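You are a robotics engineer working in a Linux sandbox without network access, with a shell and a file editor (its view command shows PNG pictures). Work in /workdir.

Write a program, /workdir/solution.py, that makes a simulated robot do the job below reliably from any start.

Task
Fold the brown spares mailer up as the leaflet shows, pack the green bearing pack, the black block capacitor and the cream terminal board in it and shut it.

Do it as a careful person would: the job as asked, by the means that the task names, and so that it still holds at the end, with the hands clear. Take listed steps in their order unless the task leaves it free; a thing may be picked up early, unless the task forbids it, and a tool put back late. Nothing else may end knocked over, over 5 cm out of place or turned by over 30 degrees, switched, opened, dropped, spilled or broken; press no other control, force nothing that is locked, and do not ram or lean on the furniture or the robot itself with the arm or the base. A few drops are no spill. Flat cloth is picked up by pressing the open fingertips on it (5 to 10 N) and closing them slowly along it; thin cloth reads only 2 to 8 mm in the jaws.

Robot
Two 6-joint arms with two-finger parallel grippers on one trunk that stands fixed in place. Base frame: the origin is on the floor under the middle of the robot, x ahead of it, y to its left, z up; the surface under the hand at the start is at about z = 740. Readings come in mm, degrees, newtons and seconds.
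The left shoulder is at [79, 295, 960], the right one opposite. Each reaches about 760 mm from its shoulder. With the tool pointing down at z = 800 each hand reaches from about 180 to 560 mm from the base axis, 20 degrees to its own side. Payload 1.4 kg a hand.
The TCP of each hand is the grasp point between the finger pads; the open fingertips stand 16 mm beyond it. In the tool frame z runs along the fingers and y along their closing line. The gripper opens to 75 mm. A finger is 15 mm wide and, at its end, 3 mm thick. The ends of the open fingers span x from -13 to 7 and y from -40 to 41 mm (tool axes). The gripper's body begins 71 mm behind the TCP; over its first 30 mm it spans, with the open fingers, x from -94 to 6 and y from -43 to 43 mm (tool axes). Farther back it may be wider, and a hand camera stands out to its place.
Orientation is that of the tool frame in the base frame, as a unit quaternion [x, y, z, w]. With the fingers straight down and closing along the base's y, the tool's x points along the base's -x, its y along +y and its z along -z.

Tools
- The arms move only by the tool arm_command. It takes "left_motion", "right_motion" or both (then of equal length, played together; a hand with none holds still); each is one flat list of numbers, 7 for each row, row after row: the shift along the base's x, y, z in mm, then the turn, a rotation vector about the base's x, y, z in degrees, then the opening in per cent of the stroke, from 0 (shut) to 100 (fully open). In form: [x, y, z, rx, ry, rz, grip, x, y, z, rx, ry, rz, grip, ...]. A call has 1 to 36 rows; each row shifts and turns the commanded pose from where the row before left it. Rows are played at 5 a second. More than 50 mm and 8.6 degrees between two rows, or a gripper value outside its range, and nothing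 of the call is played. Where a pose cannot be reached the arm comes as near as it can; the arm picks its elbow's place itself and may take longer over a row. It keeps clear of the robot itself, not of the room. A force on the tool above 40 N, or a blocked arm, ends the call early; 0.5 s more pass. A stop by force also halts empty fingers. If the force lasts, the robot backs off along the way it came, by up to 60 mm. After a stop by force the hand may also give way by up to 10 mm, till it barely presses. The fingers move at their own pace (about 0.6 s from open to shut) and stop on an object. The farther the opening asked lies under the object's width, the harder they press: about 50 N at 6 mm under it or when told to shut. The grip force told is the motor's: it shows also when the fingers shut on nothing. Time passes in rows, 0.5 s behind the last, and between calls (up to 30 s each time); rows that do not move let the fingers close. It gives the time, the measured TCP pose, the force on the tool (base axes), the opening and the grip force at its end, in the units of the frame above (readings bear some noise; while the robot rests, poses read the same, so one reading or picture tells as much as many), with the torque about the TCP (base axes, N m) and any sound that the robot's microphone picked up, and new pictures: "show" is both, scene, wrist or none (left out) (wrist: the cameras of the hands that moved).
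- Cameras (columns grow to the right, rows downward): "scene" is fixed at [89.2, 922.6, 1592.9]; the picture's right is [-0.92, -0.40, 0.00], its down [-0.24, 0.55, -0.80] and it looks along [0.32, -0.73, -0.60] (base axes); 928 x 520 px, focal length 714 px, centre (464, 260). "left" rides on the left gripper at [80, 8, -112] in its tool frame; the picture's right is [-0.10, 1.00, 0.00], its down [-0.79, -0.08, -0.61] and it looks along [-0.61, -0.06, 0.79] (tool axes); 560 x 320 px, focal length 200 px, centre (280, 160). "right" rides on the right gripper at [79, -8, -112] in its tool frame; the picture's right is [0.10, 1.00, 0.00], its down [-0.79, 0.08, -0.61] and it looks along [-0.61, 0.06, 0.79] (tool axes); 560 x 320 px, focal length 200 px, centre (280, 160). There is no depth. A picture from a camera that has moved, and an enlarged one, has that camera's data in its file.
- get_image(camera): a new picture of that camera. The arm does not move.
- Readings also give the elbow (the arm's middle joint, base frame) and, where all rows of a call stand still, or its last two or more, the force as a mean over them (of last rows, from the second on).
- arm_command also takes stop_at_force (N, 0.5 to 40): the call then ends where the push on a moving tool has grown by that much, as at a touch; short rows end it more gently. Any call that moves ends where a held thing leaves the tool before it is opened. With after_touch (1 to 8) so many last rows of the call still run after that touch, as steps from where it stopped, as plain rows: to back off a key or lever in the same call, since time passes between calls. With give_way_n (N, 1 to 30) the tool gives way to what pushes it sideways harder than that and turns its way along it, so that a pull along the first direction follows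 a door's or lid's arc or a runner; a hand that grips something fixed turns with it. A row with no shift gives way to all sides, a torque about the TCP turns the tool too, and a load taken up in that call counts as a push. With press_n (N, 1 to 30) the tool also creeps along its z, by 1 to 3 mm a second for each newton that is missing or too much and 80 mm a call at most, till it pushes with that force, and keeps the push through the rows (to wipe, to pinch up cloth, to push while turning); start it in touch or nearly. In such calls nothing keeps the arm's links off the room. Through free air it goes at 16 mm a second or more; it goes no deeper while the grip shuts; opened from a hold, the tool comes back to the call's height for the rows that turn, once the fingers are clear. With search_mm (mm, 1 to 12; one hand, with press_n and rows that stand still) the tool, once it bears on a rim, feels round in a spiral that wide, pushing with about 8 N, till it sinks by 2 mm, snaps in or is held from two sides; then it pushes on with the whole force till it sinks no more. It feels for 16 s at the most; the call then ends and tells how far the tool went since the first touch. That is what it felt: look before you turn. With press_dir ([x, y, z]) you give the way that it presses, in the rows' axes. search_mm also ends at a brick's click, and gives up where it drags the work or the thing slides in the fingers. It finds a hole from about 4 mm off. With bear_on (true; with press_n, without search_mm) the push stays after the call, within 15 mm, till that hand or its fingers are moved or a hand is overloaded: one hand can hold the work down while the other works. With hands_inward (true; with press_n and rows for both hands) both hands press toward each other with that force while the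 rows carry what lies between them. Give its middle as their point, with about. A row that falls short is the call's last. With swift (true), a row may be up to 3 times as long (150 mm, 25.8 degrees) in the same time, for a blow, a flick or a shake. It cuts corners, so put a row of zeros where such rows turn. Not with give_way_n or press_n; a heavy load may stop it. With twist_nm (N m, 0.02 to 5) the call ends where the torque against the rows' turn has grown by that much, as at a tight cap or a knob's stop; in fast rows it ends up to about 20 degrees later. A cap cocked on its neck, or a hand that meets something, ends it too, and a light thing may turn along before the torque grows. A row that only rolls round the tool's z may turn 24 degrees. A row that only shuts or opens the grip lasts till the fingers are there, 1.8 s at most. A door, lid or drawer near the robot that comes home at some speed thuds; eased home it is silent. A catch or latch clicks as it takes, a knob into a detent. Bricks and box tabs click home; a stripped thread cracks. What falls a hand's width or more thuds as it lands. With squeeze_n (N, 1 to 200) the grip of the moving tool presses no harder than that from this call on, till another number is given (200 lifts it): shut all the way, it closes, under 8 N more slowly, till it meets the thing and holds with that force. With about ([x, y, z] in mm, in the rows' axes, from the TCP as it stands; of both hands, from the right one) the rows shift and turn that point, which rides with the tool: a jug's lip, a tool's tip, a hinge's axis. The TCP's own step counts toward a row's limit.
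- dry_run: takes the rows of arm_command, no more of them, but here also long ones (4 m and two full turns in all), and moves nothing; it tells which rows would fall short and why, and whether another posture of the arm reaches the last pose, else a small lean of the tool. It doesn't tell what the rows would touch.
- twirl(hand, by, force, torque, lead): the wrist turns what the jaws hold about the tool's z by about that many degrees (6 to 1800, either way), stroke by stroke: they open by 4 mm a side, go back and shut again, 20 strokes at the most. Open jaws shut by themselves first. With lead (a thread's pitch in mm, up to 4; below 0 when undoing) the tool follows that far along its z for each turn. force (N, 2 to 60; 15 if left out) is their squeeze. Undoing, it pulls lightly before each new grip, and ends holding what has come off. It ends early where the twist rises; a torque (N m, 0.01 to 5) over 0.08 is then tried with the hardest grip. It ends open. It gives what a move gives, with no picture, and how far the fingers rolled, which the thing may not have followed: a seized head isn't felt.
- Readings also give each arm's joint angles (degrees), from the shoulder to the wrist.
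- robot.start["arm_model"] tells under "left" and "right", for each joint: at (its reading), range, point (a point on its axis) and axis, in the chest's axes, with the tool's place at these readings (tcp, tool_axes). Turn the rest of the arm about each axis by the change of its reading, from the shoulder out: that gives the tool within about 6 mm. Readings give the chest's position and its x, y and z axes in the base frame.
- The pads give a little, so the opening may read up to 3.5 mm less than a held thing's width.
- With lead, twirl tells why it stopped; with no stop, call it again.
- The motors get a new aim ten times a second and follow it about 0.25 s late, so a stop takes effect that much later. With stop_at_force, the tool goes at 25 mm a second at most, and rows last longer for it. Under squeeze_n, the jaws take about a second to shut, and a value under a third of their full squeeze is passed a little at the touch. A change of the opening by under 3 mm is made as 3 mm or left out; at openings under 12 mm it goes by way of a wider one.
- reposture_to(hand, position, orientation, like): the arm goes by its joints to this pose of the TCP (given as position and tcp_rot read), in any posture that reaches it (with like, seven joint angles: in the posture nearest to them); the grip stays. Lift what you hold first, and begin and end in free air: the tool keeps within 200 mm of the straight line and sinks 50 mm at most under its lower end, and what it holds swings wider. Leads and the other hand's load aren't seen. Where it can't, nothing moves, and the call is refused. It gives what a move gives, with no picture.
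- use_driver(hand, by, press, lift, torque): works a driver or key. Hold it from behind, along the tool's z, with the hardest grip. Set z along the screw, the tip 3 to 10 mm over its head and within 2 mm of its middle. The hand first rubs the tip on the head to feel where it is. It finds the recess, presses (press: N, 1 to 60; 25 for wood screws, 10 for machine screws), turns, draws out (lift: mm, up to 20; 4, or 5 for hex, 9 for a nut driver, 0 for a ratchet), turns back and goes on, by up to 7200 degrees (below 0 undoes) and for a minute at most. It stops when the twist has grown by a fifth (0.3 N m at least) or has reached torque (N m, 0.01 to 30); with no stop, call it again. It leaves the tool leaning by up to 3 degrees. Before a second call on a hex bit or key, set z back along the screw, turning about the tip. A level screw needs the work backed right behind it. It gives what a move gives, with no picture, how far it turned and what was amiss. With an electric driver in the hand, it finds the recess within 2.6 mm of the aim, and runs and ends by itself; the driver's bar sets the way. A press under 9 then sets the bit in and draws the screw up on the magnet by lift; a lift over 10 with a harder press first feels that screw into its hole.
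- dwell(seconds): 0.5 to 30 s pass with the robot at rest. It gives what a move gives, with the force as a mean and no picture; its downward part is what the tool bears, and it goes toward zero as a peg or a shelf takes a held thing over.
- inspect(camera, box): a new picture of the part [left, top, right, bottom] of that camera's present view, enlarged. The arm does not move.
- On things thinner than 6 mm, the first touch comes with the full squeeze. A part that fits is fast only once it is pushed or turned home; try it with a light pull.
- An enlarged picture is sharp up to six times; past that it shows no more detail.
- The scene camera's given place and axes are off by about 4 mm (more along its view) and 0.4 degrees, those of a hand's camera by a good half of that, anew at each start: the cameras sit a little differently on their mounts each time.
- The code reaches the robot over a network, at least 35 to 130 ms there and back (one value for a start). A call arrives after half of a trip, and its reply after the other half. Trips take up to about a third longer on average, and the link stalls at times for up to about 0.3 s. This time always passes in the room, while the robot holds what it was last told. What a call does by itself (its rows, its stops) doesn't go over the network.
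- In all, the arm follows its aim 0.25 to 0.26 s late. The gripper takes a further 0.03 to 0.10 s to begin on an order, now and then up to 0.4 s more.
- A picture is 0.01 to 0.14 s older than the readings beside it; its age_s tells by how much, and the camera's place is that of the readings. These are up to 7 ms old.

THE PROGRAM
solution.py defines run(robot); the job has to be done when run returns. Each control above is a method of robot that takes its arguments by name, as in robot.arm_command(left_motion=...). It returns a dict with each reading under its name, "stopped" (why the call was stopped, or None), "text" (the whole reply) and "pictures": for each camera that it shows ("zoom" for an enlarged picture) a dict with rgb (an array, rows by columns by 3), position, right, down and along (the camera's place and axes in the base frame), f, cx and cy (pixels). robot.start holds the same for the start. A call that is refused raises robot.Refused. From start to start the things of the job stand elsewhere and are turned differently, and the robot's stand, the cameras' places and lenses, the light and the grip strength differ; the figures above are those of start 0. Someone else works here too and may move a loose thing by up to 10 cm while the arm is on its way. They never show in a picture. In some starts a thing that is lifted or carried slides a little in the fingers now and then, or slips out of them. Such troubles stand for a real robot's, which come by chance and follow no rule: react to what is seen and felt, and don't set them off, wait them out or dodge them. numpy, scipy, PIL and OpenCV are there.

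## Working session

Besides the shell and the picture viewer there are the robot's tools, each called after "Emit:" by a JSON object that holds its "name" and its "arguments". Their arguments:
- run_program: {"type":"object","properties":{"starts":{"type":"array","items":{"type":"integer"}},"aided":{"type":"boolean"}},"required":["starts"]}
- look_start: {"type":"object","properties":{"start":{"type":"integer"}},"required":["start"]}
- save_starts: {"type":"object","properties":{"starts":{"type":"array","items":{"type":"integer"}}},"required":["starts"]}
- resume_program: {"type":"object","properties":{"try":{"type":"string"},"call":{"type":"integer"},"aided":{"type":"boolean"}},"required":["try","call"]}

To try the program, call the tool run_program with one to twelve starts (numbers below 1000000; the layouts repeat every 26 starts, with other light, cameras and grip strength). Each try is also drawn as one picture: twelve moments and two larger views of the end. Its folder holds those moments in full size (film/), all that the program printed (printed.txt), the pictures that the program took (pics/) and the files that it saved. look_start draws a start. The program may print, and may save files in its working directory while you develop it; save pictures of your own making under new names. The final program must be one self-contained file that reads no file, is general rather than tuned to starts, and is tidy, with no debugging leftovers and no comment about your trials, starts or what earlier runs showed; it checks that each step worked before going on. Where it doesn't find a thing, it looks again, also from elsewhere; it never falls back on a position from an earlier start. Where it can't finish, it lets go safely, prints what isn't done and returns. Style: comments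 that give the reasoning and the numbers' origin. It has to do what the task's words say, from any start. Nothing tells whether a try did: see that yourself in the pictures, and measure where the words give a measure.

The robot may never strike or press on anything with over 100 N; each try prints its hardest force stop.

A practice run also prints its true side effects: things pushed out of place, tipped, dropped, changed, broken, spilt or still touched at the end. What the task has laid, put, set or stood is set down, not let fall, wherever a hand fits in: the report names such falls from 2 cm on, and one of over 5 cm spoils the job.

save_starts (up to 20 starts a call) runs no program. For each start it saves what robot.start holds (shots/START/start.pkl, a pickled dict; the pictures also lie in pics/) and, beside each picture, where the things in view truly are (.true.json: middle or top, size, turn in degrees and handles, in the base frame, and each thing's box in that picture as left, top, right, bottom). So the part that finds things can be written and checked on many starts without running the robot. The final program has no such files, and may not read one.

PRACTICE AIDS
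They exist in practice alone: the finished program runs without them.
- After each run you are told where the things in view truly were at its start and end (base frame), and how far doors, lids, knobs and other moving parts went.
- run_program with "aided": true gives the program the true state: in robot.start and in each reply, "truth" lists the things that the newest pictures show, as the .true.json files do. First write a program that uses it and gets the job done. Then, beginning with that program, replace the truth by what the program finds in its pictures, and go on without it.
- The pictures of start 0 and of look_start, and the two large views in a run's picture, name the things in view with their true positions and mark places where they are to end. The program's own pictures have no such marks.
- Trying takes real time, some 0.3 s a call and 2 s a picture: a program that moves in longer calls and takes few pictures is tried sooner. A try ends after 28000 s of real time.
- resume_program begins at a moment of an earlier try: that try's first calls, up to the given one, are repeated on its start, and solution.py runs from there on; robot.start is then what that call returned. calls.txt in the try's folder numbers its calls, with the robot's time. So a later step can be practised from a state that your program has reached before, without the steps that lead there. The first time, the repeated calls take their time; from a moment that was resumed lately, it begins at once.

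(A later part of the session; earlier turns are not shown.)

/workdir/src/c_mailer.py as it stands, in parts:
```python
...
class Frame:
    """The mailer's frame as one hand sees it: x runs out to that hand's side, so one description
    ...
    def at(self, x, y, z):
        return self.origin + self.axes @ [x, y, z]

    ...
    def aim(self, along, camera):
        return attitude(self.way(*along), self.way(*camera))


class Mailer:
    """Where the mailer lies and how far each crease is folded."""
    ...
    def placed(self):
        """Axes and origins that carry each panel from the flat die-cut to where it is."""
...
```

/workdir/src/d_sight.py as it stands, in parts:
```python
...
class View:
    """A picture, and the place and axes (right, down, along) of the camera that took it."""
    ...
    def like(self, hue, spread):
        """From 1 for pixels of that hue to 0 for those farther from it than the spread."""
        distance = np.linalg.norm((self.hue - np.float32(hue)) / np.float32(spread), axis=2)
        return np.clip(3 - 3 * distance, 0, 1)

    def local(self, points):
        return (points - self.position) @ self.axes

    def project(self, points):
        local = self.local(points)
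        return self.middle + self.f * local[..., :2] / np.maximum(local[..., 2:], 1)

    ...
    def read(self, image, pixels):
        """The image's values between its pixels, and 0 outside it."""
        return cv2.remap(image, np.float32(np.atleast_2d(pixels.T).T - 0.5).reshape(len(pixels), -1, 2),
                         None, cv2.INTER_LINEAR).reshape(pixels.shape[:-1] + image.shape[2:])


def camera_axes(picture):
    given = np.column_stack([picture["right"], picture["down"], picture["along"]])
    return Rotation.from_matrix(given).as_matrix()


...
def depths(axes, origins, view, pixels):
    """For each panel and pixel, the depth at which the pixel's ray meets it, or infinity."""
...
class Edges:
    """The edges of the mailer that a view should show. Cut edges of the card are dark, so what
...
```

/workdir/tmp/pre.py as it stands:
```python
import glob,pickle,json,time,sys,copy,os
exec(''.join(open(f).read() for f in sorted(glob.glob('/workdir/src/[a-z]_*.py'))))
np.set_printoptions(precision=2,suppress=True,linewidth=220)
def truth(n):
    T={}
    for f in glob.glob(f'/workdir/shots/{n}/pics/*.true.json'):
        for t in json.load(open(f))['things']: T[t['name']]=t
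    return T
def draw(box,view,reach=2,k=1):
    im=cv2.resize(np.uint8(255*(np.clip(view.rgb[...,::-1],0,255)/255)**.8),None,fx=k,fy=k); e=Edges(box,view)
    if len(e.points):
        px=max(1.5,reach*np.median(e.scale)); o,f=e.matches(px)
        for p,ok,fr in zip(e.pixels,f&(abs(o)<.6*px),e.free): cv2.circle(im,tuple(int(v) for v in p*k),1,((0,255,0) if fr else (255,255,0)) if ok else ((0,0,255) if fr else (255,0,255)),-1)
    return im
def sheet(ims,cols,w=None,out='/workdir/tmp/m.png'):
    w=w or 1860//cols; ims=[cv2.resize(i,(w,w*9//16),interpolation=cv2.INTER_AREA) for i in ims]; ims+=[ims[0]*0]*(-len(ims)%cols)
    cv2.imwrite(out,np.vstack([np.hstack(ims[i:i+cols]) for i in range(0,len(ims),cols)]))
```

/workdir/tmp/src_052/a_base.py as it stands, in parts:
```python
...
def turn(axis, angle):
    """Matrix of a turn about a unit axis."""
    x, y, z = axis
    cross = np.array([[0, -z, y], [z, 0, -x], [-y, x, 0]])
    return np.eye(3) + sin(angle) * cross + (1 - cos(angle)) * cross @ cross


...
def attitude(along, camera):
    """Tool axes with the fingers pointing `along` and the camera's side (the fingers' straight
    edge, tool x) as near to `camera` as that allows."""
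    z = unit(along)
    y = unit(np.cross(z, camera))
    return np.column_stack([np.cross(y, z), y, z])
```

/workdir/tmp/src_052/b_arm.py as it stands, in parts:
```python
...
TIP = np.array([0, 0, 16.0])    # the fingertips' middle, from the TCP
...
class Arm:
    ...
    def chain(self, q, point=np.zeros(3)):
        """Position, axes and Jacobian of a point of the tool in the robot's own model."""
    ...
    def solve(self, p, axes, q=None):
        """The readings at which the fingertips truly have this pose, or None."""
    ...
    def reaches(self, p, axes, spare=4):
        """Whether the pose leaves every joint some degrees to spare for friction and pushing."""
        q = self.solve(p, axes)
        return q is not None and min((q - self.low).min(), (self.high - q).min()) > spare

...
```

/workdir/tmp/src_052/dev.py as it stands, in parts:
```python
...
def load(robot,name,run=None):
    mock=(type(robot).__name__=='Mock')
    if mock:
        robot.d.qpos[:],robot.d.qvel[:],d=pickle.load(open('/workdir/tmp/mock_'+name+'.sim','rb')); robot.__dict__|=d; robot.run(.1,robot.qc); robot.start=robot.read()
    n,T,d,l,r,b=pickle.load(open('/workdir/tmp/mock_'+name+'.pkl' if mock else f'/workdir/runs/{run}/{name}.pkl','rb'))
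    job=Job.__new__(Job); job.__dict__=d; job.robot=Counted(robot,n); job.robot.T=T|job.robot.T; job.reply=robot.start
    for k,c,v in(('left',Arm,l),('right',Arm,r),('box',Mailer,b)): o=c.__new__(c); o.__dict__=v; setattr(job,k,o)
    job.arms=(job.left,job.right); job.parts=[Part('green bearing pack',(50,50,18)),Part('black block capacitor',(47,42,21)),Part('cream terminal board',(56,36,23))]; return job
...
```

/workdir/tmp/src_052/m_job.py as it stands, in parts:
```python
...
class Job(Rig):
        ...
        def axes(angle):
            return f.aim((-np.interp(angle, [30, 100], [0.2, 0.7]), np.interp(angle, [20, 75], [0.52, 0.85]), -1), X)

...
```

View /workdir/tmp/m.png

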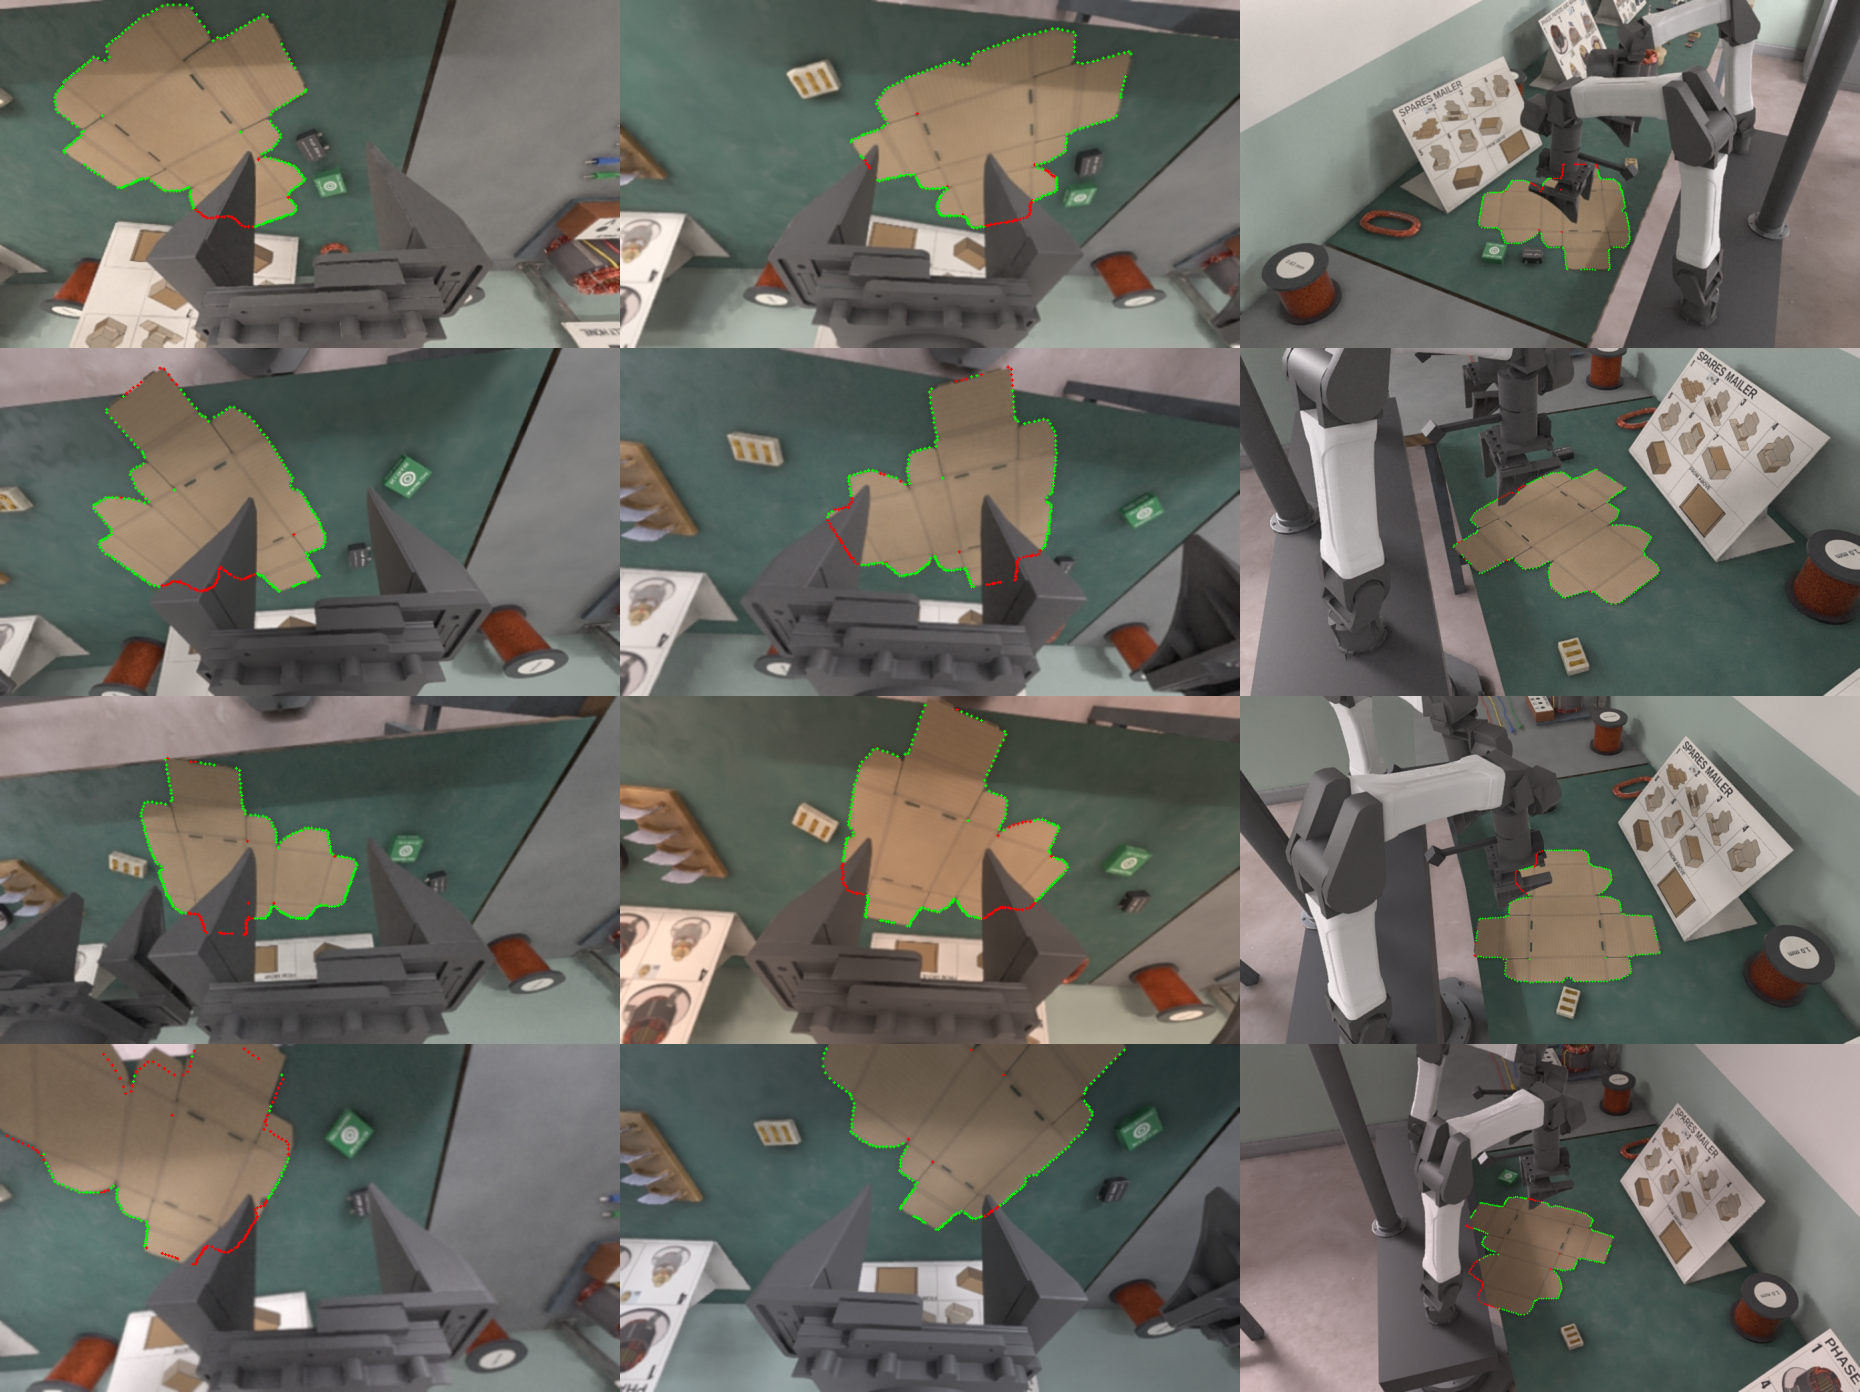

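```bash
cd /workdir; cat tmp/ik2.py | head -60; cat mock/clear.py | head -40; sed -n 1,60p mock/sim.py | cut -c1-220
```

```text
import pickle,sys
exec(open('/workdir/src/a_base.py').read()+open('/workdir/src/b_arm.py').read()+open('/workdir/src/c_mailer.py').read()+open('/workdir/src/m_job.py').read())
np.set_printoptions(precision=0, suppress=True, linewidth=200)
st=pickle.load(open('/workdir/shots/18/start.pkl','rb'))
class R: start=st
job=Job(R)
CAL18={'left':([0.15,1.34,-0.84,-4.78,1.45,-2.22],[-22.5,-1.44,5.5]),'right':([-0.84,-0.01,0.63,1.57,0.31,0.26],[5.5,4.16,0.71])}
for a in job.arms: a.offset,a.shift=map(np.array,CAL18[a.name])
# static clearance queries: exec this, then gap(hand,p,axes,opening,angles) -> nearest pairs
exec(open('/workdir/mock/sim.py').read())
G={}; exec(''.join(open(f'/workdir/src/{n}.py').read() for n in('a_base','b_arm','c_mailer')),G)
def setup(**k):
    global m,arms,box
    m=Mock(**k); arms={h:G['Arm'](m.start,h) for h in('left','right')}; b=k.get('blank',(400,0,-90)); box=G['Mailer'](b[:2],b[2])
    for h,a in arms.items(): a.offset,a.shift=map(np.array,CAL18[h])
def place(h,p,axes,opening=0):
    a=arms[h]
    if not a.reaches(p,axes): return False
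    q=a.solve(p,axes); i=m.aq[h]; m.d.qpos[i:i+6]=np.radians(q+a.offset-m.K[h].q0); m.d.qpos[i+6:i+8]=opening/2e3; return True
def fold(ang):
    for n,v in ang.items(): m.d.qpos[m.m.joint(n).qposadr[0]]=np.radians(v)
def gaps(A,B,lim=60):
    mujoco.mj_kinematics(m.m,m.d); N=[m.m.geom(i).name.split('#')[0] for i in range(m.m.ngeom)]; o={}
    for i,a in enumerate(N):
        if A(a):
            for j,b in enumerate(N):
                if B(b):
                    v=mujoco.mj_geomDistance(m.m,m.d,i,j,lim/1e3,None)*1e3
                    if v<o.get((a,b),lim-.01): o[a,b]=v
    return sorted((round(v),a,b) for (a,b),v in o.items())
PARTS=('tip','finger','body','motor','motor5','stalk','camera','wrist','fore','upper')
hand=lambda h,skip=():(lambda n:n.startswith(h) and n.split()[-1] in PARTS and n.split()[-1] not in skip)
# my own rough physics stand-in (development only): checks paths for reach, collisions and jams
import mujoco,numpy as np,pickle,cv2,sys
from scipy.spatial.transform import Rotation as Rot
from scipy.spatial import ConvexHull
exec(open('/workdir/exp/base.py').read().split('class Rig')[0]); exec(open('/workdir/exp/kin.py').read())
CAL18={'left':([0.15,1.34,-0.84,-4.78,1.45,-2.22],[-22.5,-1.44,5.5]),'right':([-0.84,-0.01,0.63,1.57,0.31,0.26],[5.5,4.16,0.71])}
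S=lambda v:' '.join('%.6g'%x for x in np.ravel(v))
def box(x0,x1,y0,y1): return [(x0,y0),(x1,y0),(x1,y1),(x0,y1)]
def panels():
    P={'base':(None,None,None,0,[box(-79.2,79.2,-56.5,56.5)]+[box(s*79.2,s*84,a,b) for s in(1,-1) for a,b in((-56.5,-41.4),(-17.8,17.8),(41.4,56.5))]+[box(s*84,s*88.4,-56.5,56.5) for s in(1,-1)]),
       'front wall':('base',(0,-56.5),(-1,0),170,[box(-85,85,-114.3,-56.5)]),'back wall':('base',(0,56.5),(1,0),170,[box(-85,85,56.5,114.5)]),
       'lid':('back wall',(0,114.5),(1,0),154,[box(-77,77,114.5,224)]),'tuck':('lid',(0,224),(1,0),145,[[(-72.3,224),(72.3,224),(72.3,254),(65.9,269.6),(50.3,276),(-50.3,276),(-65.9,269.6),(-72.3,254)]])}
    for s,n in((1,'right '),(-1,'left ')):
        m=lambda L,t=1:[(s*x,t*y) for x,y in L]
        ear=[(85,60),(133.3,60),(137.3,64),(137.3,96.4),(112.5,110.4),(85,112.4)]
        P[n+'front ear']=('front wall',(s*85,-80),(0,-s),52,[m(ear,-1)]); P[n+'back ear']=('back wall',(s*85,80),(0,-s),52,[m(ear)])
        P[n+'outer wall']=('base',(s*88.4,0),(0,-s),116,[m(box(88.4,146.3,-57.9,57.9))]); P[n+'wall top']=(n+'outer wall',(s*146.3,0),(0,-s),106,[m(box(146.3,153.1,-54,54))])
        P[n+'inner wall']=(n+'wall top',(s*153.1,0),(0,-s),108,[m([(153.1,-54),(209,-50.8),(209,50.8),(153.1,54)])]+[m([(209,19),(212,21),(212,38.5),(209,40.5)],t) for t in(1,-1)])
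        P[n+'lid wing']=('lid',(s*77,170),(0,-s),100,[m([(77,117.3),(85,118.8),(93,122.5),(101,128.5),(109,138),(125.8,163.5),(125.8,200.5),(77,217.5)])])
    return P
SEC=[(16,-8,2.5),(-15,-32,7),(-43,-61,19),(-53,-95,23),(-64,-95,24)]
class Refused(Exception): pass
class Mock:
    Refused=Refused
    def __init__(s,blank=(400,0,-90),edge=335,items=(),cal=CAL18,start=18,K=1.1,mu=.85,angles={},mt=.9,rigid=False):
        R={'front wall':89.5,'back wall':89,**{a+b:v for a in('left ','right ') for b,v in(('front ear',89.5),('back ear',89.5),('outer wall',89.6),('wall top',86),('inner wall',94))}} if rigid else {}; angles=R|angles
        st=pickle.load(open(f'/workdir/shots/{start}/start.pkl','rb')); s.cal=cal; s.edge=edge; s.K={h:Kin(st,h) for h in cal}; s.P=panels(); s.V={}; A=[]
        def mesh(name,V,ex,mass=0):
            V=np.array(V,float)/1000; s.V[name]=V; A.append(f'<mesh name="{name}" vertex="{S(V)}"/>'); return f'<geom name="{name}" type="mesh" mesh="{name}" mass="{mass}" {ex}/>'
        def blk(x,y,z): return [(a,b,c) for a in x for b in y for c in z]
        def cyl(a,b,r):
            a,b=np.array(a,float),np.array(b,float); Q=tool(b-a,[.3,.9,.1]); return [e+r*(Q[:,0]*np.cos(t)+Q[:,1]*np.sin(t)) for e in(a,b) for t in np.arange(10)*np.pi/5]
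        X=mesh('table',blk((edge,1000),(-800,800),(715,740)),f'friction="{mt}" contype="1" conaffinity="30"')
        X+=mesh('stand',blk((-60,170),(-450,450),(800,870)),'contype="32" conaffinity="14"')
        def panel(n):
            par,pv,ax,L,G=s.P[n]; x=f'<body name="{n}"'+(f' pos="{S([blank[0]/1e3,blank[1]/1e3,.7415])}" euler="0 0 {blank[2]}"><freejoint name="base"/>' if not par else f'><joint name="{n}" pos="{S([pv[0]/1e3,pv[1]/1e3,
            for i,g in enumerate(G): x+=mesh(f'{n}#{i}',[(a,b,z) for a,b in g for z in(-1.5,1.5)],'friction=".5" contype="2" conaffinity="31"',ConvexHull(g).volume*5e-7)
            return x+''.join(panel(c) for c in s.P if s.P[c][0]==n)+'</body>'
        X+=panel('base'); s.items=[]
        for n,sz,(x,y,yaw) in items:
            s.items.append((n,sz)); X+=f'<body name="{n}" pos="{S([x/1e3,y/1e3,.743+sz[2]/2e3])}" euler="0 0 {yaw}"><freejoint/>'+mesh(n,blk(*[(-v/2,v/2) for v in sz]),'friction=".6" contype="16" conaffinity="31"',.05)+'
        act=''
        for h,bit in(('left',4),('right',8)):
            k=s.K[h]; ex=f'friction="{mu}" contype="{bit}" conaffinity="{31-bit}"'; T=lambda V:[k.p0+k.R0@v for v in np.array(V,float)]; pt=k.pt; w=k.p0+k.R0@[-44.5,0,-166]
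            geo=[[],[cyl(pt[1],pt[2],32)],[cyl(pt[2],pt[3],30)],[cyl(pt[3]-k.ax[3]*38,pt[3]+k.ax[3]*38,34),cyl(pt[3]+(pt[4]-w),pt[4],25),cyl(w+unit(pt[4]-w)*32,w+unit(pt[4]-w)*95,30)],[cyl(w+k.R0[:,2]*20,w-k.R0[:,2]*28,3
                 [T(blk((-97,4),(-40,40),(-88,-64))),T(cyl((-44.5,0,-88),(-44.5,0,-145),29)),T(blk((-17,72),(-5,5),(-126,-116))),T([(83+a,b,-118+c) for a,c in((16,0),(-16,0),(0,16),(0,-16)) for b in(-20,20)])]]
            for j in range(6):
                X+=f'<body name="{h}{j}" gravcomp="1"'+(f' pos="{S(np.array(cal[h][1])/1e3)}"' if j==0 else '')+f'><inertial pos="{S(pt[min(j+1,5)]/1e3)}" mass=".3" diaginertia=".001 .001 .001"/><joint name="{h}{j}" pos=
                X+=''.join(mesh(f'{h} {["","upper","fore","wrist","motor","body"][j]}#{i}' if j<5 else f'{h} {["body","motor5","stalk","camera"][i]}',g,ex) for i,g in enumerate(geo[j]))
                act+=f'<position joint="{h}{j}" kp="{[80,80,80,10,10,10][j]}"/>'
            for f in(1,-1):
                X+=f'<body gravcomp="1"><inertial pos="{S(k.p0/1e3)}" mass=".03" diaginertia="1e-5 1e-5 1e-5"/><joint name="{h}f{f}" type="slide" axis="{S(k.R0[:,1]*f)}" range="0 .0375" armature="1" damping="150"/>'
                for i in range(4): X+=mesh(f'{h} {"tip" if i==0 else "finger"}#{f}{i}',T([(x,f*y,z) for z,xb,t in SEC[i:i+2] for x in(5,xb) for y in(0,t)]),ex)
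                X+='</body>'
            X+='</body>'*6; act+=f'<position joint="{h}f1" kp="30000" forcerange="-100 100"/>'
        ex=''.join(f'<exclude body1="{a} outer wall" body2="{b} wall"/>' for a in('left','right') for b in('front','back'))
        eq=''.join(f'<joint joint1="{h}f1" joint2="{h}f-1" solref=".004 1"/>' for h in cal)+''.join(f'<joint joint1="{n}" polycoef="{np.radians(v)} 0 0 0 0" solref=".004 1" solimp=".99 .999 .001"/>' for n,v in R.items())
        s.m=m=mujoco.MjModel.from_xml_string(f'<mujoco><option timestep=".002" integrator="implicitfast" cone="elliptic" impratio="20"/><default><geom solref=".004 1" solimp=".99 .999 .001"/></default><asset>{"".join(A)}
        s.d=d=mujoco.MjData(m); s.H=[n for n in s.P if n!='base']; s.hq=np.array([m.joint(n).qposadr[0] for n in s.H]); s.aq={h:m.joint(h+'0').qposadr[0] for h in cal}
        s.hj=np.array([m.joint(n).id for n in s.H]); s.M=np.array([s.P[n][3]*K/1e3 for n in s.H]); s.rest=np.array([angles.get(n,0.) for n in s.H],float); s.hi=s.rest/.57+12; s.lo=s.rest-12; s.crept=s.rest*.1; d.qpos[s.h
```

```bash
cd /workdir; cat > tmp/des0.py <<'E'
exec(open('/workdir/tmp/pre.py').read())
st=pickle.load(open('shots/18/start.pkl','rb'))
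class R: start=st
job=Job(R)
MASK={};MOUNT={}
for h in('left','right'):
    S=[pickle.load(open(f'shots/{n}/start.pkl','rb')) for n in range(26)]
    g=np.mean([View(s['pictures'][h]).like((.35,-.11),(.12,.1))*(View(s['pictures'][h]).light<100) for s in S],0); MASK[h]=cv2.dilate(np.uint8(g>.5),np.ones((5,5)))
    p=st['pictures'][h]; Rm=Rotation.from_quat(st[h+'_tcp_rot']).as_matrix(); MOUNT[h]=(Rm.T@(p['position']-st[h+'_position'])-TIP,Rm.T@camera_axes(p))
pickle.dump((MASK,MOUNT),open('tmp/mask.pkl','wb'))
E
python3 tmp/des0.py; cat > tmp/des1.py <<'E'
exec(open('/workdir/tmp/pre.py').read())
st=pickle.load(open('/workdir/shots/18/start.pkl','rb'))
class R: start=st
job=Job(R); MASK,MOUNT=pickle.load(open('/workdir/tmp/mask.pkl','rb'))
V0=View(st['pictures']['left'])
def cam(h,p,axes):
    v=copy.copy(V0); v.position=p+axes@MOUNT[h][0]; v.axes=axes@MOUNT[h][1]; return v
def render(box,v,h):
    im=np.zeros((320,560,3),'u1')+np.uint8([50,70,40]); u=np.dstack(np.meshgrid(np.arange(560)+.5,np.arange(320)+.5)).reshape(-1,2); ax,o=box.placed()
    d=depths(ax,o,v,u); i=d.argmin(0); ok=np.isfinite(d.min(0)); col=np.random.default_rng(0).integers(90,255,(17,3)); im.reshape(-1,3)[ok]=col[i[ok]]
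    for x,y in((400,-300),(400,300),(650,0),(250,0)): cv2.circle(im,tuple(int(np.clip(a,-999,999)) for a in v.project(np.array([x,y,740.]))),3,(0,0,255),-1)
    im[MASK[h]>0]//=3; return im
def state(k):
    b=Mailer((405,0),-90)
    if k>0: b.angles|={n:88 for n in NAMES if n.endswith('t wall') or n=='back wall' or 'ear' in n}
    if k>1: b.angles|={n:90 for n in NAMES if 'outer' in n or 'top' in n or 'inner' in n or 'wing' in n}|{'tuck':50}
    return b
E
cat > tmp/q.py <<'E'
exec(open('/workdir/tmp/des1.py').read())
ims=[]; a=job.right
for p,al,c in (((250,-215,940),(.1,.1,-1),(-1,-.9,0)),((300,-215,1030),(.2,.3,-1),(-.7,-1,0)),((300,-220,1090),(.25,.4,-1),(-.6,-1,0)),((330,-220,1060),(.15,.45,-1),(-.35,-1,0))):
    p=np.array(p,float); ax=attitude(al,c); v=cam('right',p,ax); print(v.position,a.solve(p,ax))
    ims+=[render(state(k),v,'right') for k in range(3)]
sheet(ims,3,560)
E
python3 tmp/q.py
```

```text
[ 184.01 -285.66 1055.36] [ 25.18 -12.13 120.    64.55  87.27 -16.6 ]
[ 239.2  -316.3  1123.25] [ 16.37  -9.49  97.76  76.28  77.42 -36.85]
[ 240.94 -331.68 1171.81] None
[ 295.9  -341.91 1141.42] [  9.53  -1.91  84.28  85.09  67.75 -58.62]
```

View /workdir/tmp/m.png

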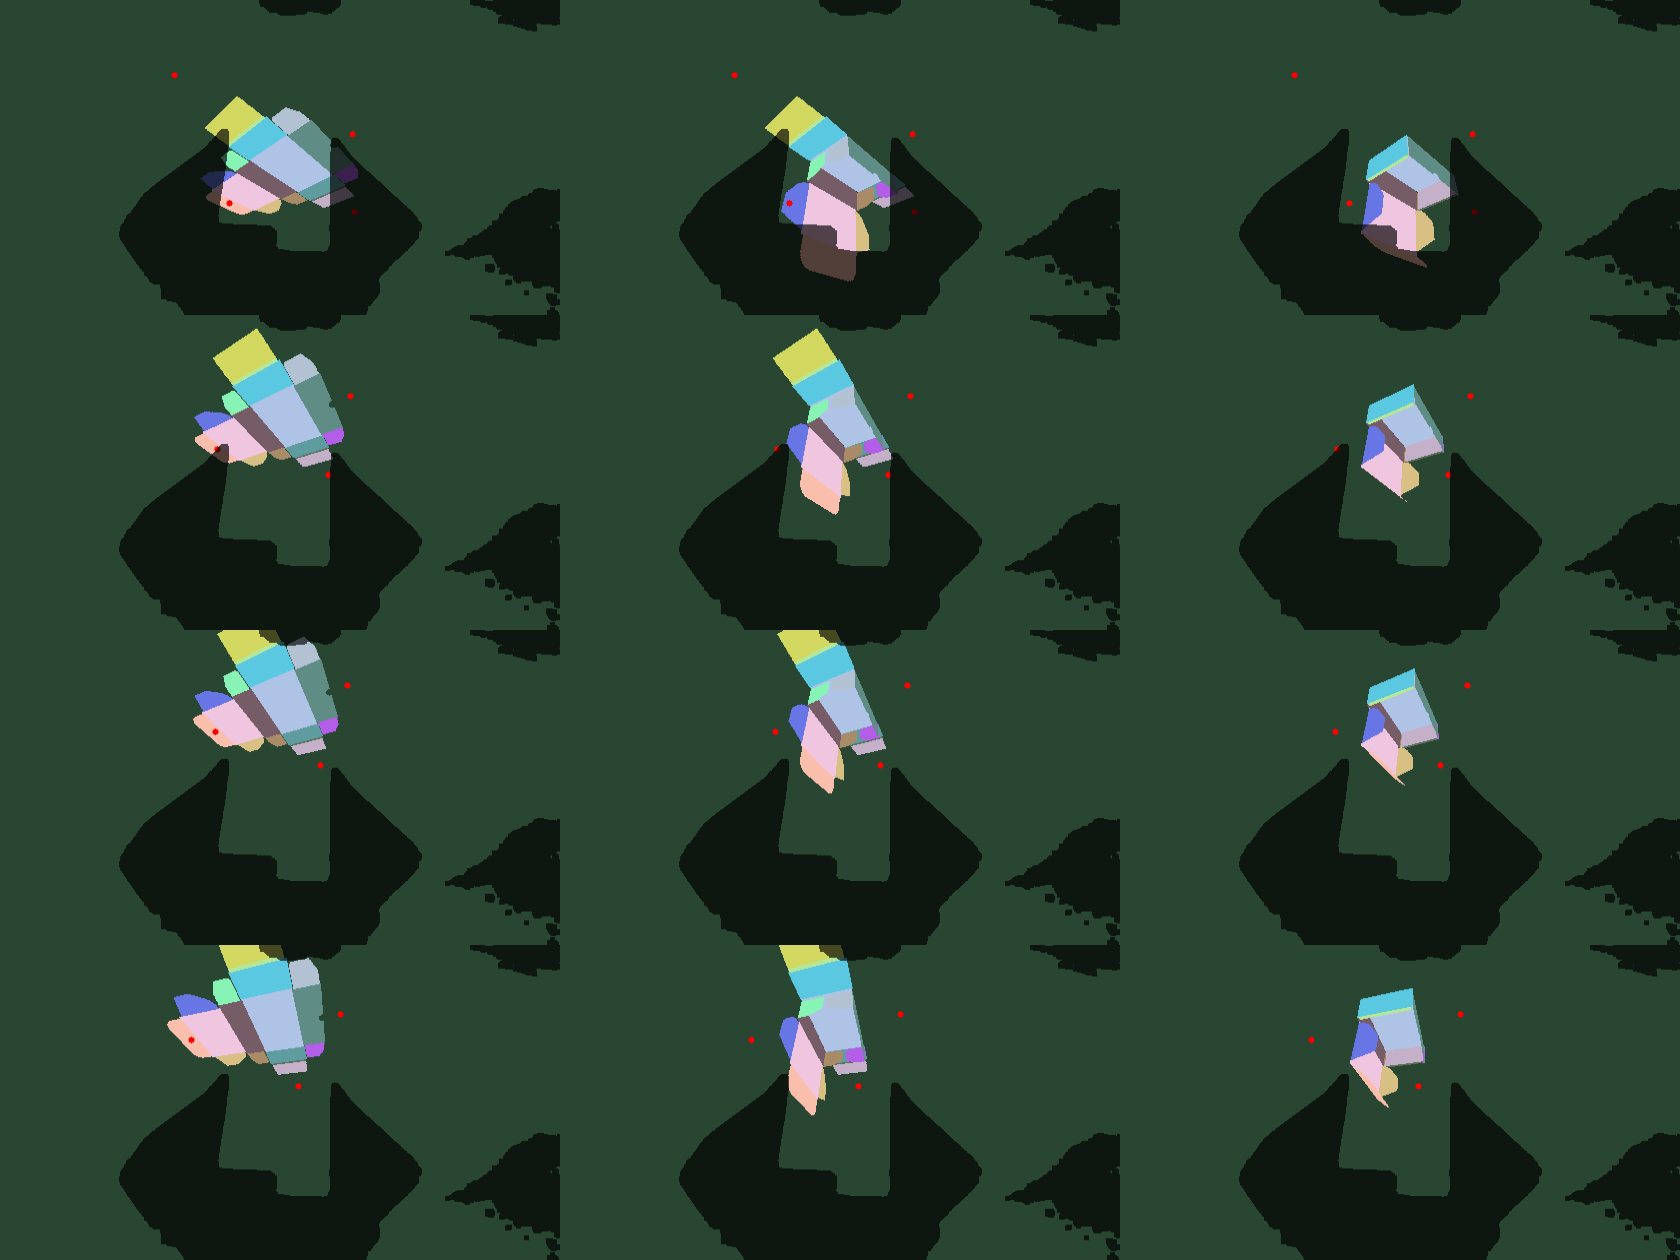

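```bash
cd /workdir; cat > tmp/des2.py <<'E'
exec(open('/workdir/tmp/des1.py').read())
a=job.right; rng=np.random.default_rng(0)
LAY=[Mailer(t['centre'][:2],t['yaw']) for t in (truth(n)['brown spares mailer'] for n in range(26))]
LAY+=[Mailer(b.centre*[1,-1],180-b.yaw+180) for b in LAY[::2]]
fl=Mailer((0,0),0); vv=cam('right',np.array([0,0,1500.]),attitude(-Z,X)); 
top=copy.copy(V0); top.position=np.array([0,80,1500.]); top.axes=np.diag([1,-1,-1.]); e=Edges(fl,top); P0=e.points[e.free]; N0=np.c_[e.outward*[1,-1],0*e.scale][e.free]; print(len(P0))
def info(v,b):
    Rz=turn(Z,b.yaw); P=P0@Rz.T+[*b.centre,0]; T=np.cross(N0@Rz.T,Z); uv=v.project(P); l=v.local(P); t=v.project(P+T)-uv; n=t[:,::-1]*[-1,1]/(np.linalg.norm(t,axis=1)[:,None]+1e-9)
    ok=(l[:,2]>40)&(abs(uv-[280,160])<[276,156]).all(1); ok[ok]=MASK['right'][uv[ok,1].astype(int),uv[ok,0].astype(int)]==0
    s=np.c_[n,-(n*l[:,:2]).sum(1)/l[:,2]][ok]; l=l[ok]; J=np.c_[-s,np.radians(np.cross(s,l))]*(200/l[:,2:])/0.6
    return ok.sum(),J.T@J
HULL=np.array([(x,y,z) for x,z in((5,16),(-97,-53),(-97,-88),(100,-118),(-75,-190),(-15,-190)) for y in(-45,45)],float)-TIP
def jac(q,v):
    p,ax,J=a.chain(q,TIP); Jc=np.vstack([np.radians(J[:3]+np.cross(J[3:].T,v.position-p).T),J[3:]]); B=np.kron(np.eye(2),v.axes.T)
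    blank=-B@np.column_stack([[1,0,0,0,0,0],[0,1,0,0,0,0],np.r_[np.radians(np.cross(Z,v.position-[430,0,740])),0,0,1]])
    return np.c_[B@Jc,B[:,:3],np.eye(6),blank],B@Jc
def cand(p,al,c,sp=7):
    ax=attitude(al,c)
    if not a.reaches(p,ax,sp): return
    H=p+HULL@ax.T
    if H[:,2].min()<815 or H[:,1].max()>-45 or H[:,0].max()>585 or ((H[:,0]<225)&(H[:,2]<925)).any() or ((H[:,1]<-340)&(H[:,2]<880)).any(): return
    v=cam('right',p,ax); I=[info(v,b) for b in LAY]; n=np.array([i[0] for i in I])
    if np.percentile(n,10)<95: return
    q=a.solve(p,ax); J,Jq=jac(q,v); out=[]
    for k in (0,3,7,18): out.append(J.T@np.linalg.inv(np.linalg.inv(I[k][1]+1e-6*np.eye(6))+Jq@Jq.T*.1**2)@J*(I[k][0]>80))
    return (p,al,c,q,np.percentile(n,10),np.array(out))
f=Frame((405,0),-90)
W=[(f.at(45,-85,0),f.aim(-Z,X)),(f.at(90,174,0),f.aim((0,.3,-1),-Y)),(f.at(220,-14,0),f.aim((-.76,.37,-.53),-Y)),(f.at(85,-14,25),f.aim((0,.53,-.85),-Y)),(f.at(120,50,20),f.aim((-.9,.26,-.34),-Y)),
   (f.at(40,-115,0),f.aim((-.2,.52,-1),X)),(f.at(50,0,5),f.aim((-.34,0,-.94),X)),(f.at(60,50,115),f.aim((-.96,.17,-.26),-Z)),(f.at(8,-40,120),f.aim((-.37,0,-.93),X)),(f.at(92,156,0),f.aim((-.74,.36,-.57),-Y))]
G=[]
for p,ax in W:
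    q=a.solve(p,ax); print(q); J=a.chain(q,TIP)[2]
    G.append(np.c_[np.radians(J[:3]),np.eye(3),np.zeros((3,6)),-np.column_stack([X,Y,np.radians(np.cross(Z,p-[430,0,740]))])])
G=np.array(G)
def score(I): C=np.linalg.inv(I); return np.sqrt(np.einsum('wij,kjl,wil->',G,C,G)/len(G)/len(I))
C=[]; t0=time.time()
while time.time()-t0<200:
    p=np.round(rng.uniform([260,-330,820],[540,-60,1050])/10)*10; al=np.round(np.r_[rng.uniform([-.6,-.6],[1.3,2.0]),-1],1); b=rng.integers(24)*15
    c=cand(p,al,turn(Z,b)@X)
    if c: C.append(c+(b,))
print(len(C)); pickle.dump((C,G),open('tmp/des.pkl','wb'))
I0=np.diag(1/np.r_[[3]*6,[12]*3,[2.5]*3,[.3]*3,20,20,3]**2)[None]+cand(np.array([300,-215,1030.]),(.2,.3,-1),(-.7,-1,0))[5]
S=[]
for k in range(12):
    I=I0+sum(c[5] for c in S); S.append(min((c for c in C if not any(c is s for s in S)),key=lambda c:score(I+c[5]))); c=S[-1]; print(k,round(score(I+c[5]),2),c[0],c[1],c[6],c[3].round(),c[4])
E
OMP_NUM_THREADS=1 timeout 500 python3 tmp/des2.py
```

```text
231
[ 49.    42.76  99.65  37.58  89.99 -41.01]
[22.43 78.55 28.34 57.61 96.29 21.56]
[-13.37  43.2  130.21 -12.57  34.22   8.3 ]
[ 38.34  27.59 123.22   3.14 109.16  33.85]
[  0.67  54.85 113.54 -26.9   25.84  35.84]
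[ 62.13  29.18 133.61  -5.57 108.65 -34.14]
[ 33.62  42.35  98.23  28.1   73.54 -54.74]
[ 11.98  31.45 123.99 -30.02  26.39 -32.5 ]
[ 41.05  28.25  92.88  44.23  73.8  -46.87]
[ 7.25 61.56 85.9  -5.78 46.53 33.48]
1318
0 3.94 [ 360. -140.  860.] [-0.5  1.4 -1. ] 165 [ 3. 45. 90. 68. 37. -7.] 109.6
1 2.1 [ 450. -160.  830.] [-0.3  1.1 -1. ] 285 [   5.   43.   83.   66.   42. -105.] 135.4
2 1.36 [ 360. -160.  870.] [ 1.1  0.1 -1. ] 270 [ 46.  -3. 150.  -7. 119. -56.] 124.8
3 1.12 [ 270. -120.  900.] [ 0.9  0.2 -1. ] 165 [ 48. -28. 149.  22. 113.  63.] 114.4
4 0.99 [ 370. -100.  850.] [-0.6  0.7 -1. ] 135 [12. 51. 78. 76. 54. 47.] 128.6
5 0.89 [ 460. -170.  860.] [ 1.3  1.4 -1. ] 300 [   9.   15.  152.  -43.   57. -102.] 97.8
6 0.81 [ 290. -310.  980.] [ 1.2  1.2 -1. ] 45 [-53. -13. 143.  63.  31.  74.] 128.6
7 0.76 [ 360. -180.  940.] [ 1.1 -0.4 -1. ] 330 [  52.   -5.  139.   26.  136. -102.] 114.4
8 0.72 [ 390. -150.  870.] [-0.3  0.3 -1. ] 300 [  21.   31.   87.   72.   69. -100.] 102.60000000000001
9 0.69 [320. -90. 900.] [ 1.3  2.  -1. ] 105 [ 12.   3. 166. -48.  49.  88.] 113.8
10 0.66 [330. -80. 840.] [-0.4  0.5 -1. ] 135 [18. 37. 98. 58. 60. 59.] 112.0
11 0.63 [ 290. -230.  920.] [ 1.2 -0.5 -1. ] 225 [ 54. -15. 144.  35. 140.  -8.] 106.0
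```

```bash
cd /workdir; cat > tmp/des3.py <<'E'
src=open('/workdir/tmp/des2.py').read(); exec(src[:src.index('C=[]; t0')])
import itertools
C,G=pickle.load(open('tmp/des.pkl','rb')); C=[c for c in C if c[3][1]>-16 and c[3][2]<152 and c[4]>=100 and abs(c[3][5])<100 and c[3][0]>-30]; print(len(C))
rest=cand(np.array([300,-215,1030.]),(.2,.3,-1),(-.7,-1,0))
I0=np.diag(1/np.r_[[3]*6,[12]*3,[2.5]*3,[.3]*3,20,20,3]**2)[None]+rest[5]*1.5
S=[]
def best(S): I=I0+sum(c[5] for c in S); return min((c for c in C if not any(c is s for s in S)),key=lambda c:score(I+c[5]))
for k in range(10): S.append(best(S))
for k in range(20): S.pop(0); S.append(best(S))
print(score(I0+sum(c[5] for c in S)))
Q=[rest[3].round()]+[c[3].round() for c in S]
def margin(q0,q1):
    m=99
    for q in np.linspace(q0,q1,12):
        p,ax,_=a.chain(q,TIP); H=p+HULL@ax.T
        m=min(m,H[:,2].min()-810,-40-H[:,1].max(),590-H[:,0].max(),np.maximum(H[:,0]-215,H[:,2]-915).min(),np.maximum(H[:,1]+345,H[:,2]-880).min())
    return m
n=len(Q); D=np.array([[np.abs(Q[i]-Q[j]).max()+20*max(0,-margin(Q[i],Q[j])) for j in range(n)] for i in range(n)])
from functools import lru_cache
@lru_cache(None)
def tsp(i,left):
    if not left: return D[i,0],()
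    return min((D[i,j]+tsp(j,left-{j})[0],(j,)+tsp(j,left-{j})[1]) for j in left)
c,o=tsp(0,frozenset(range(1,n))); print(c); o=(0,)+o+(0,)
for i,j in zip(o,o[1:]): print(tuple(int(v) for v in Q[j]),round(margin(Q[i],Q[j])),a.chain(Q[j],TIP)[0].round(),job.left.chain(Q[j],TIP)[0].round())
E
OMP_NUM_THREADS=1 timeout 500 python3 tmp/des3.py | tail -14
```

```text
764
0.709958030180798
826.6753857122126
(-28, 18, 123, 25, 29, 93) -1 [ 440. -297.  939.] [440. 298. 939.]
(18, 37, 98, 58, 60, 59) -6 [330. -82. 838.] [330.  82. 838.]
(12, 51, 78, 76, 54, 47) 7 [365. -99. 848.] [365.  99. 848.]
(54, -15, 144, 35, 140, -8) 20 [ 287. -231.  916.] [287. 231. 916.]
(46, -3, 150, -7, 119, -56) 9 [ 362. -161.  870.] [362. 161. 870.]
(-1, 29, 97, 76, 50, -91) 4 [ 353. -222.  871.] [353. 222. 871.]
(-2, 49, 65, 73, 55, -93) 9 [ 502. -247.  841.] [502. 247. 841.]
(54, -11, 124, 67, 117, -80) 9 [ 282. -201.  962.] [282. 201. 962.]
(12, 15, 138, -15, 53, -33) 7 [ 415. -132.  825.] [415. 132. 825.]
(14, 12, 136, 4, 43, -45) 10 [ 355. -111.  832.] [355. 111. 833.]
(16, -9, 98, 76, 77, -37) 13 [ 301. -215. 1027.] [ 301.  215. 1027.]
```

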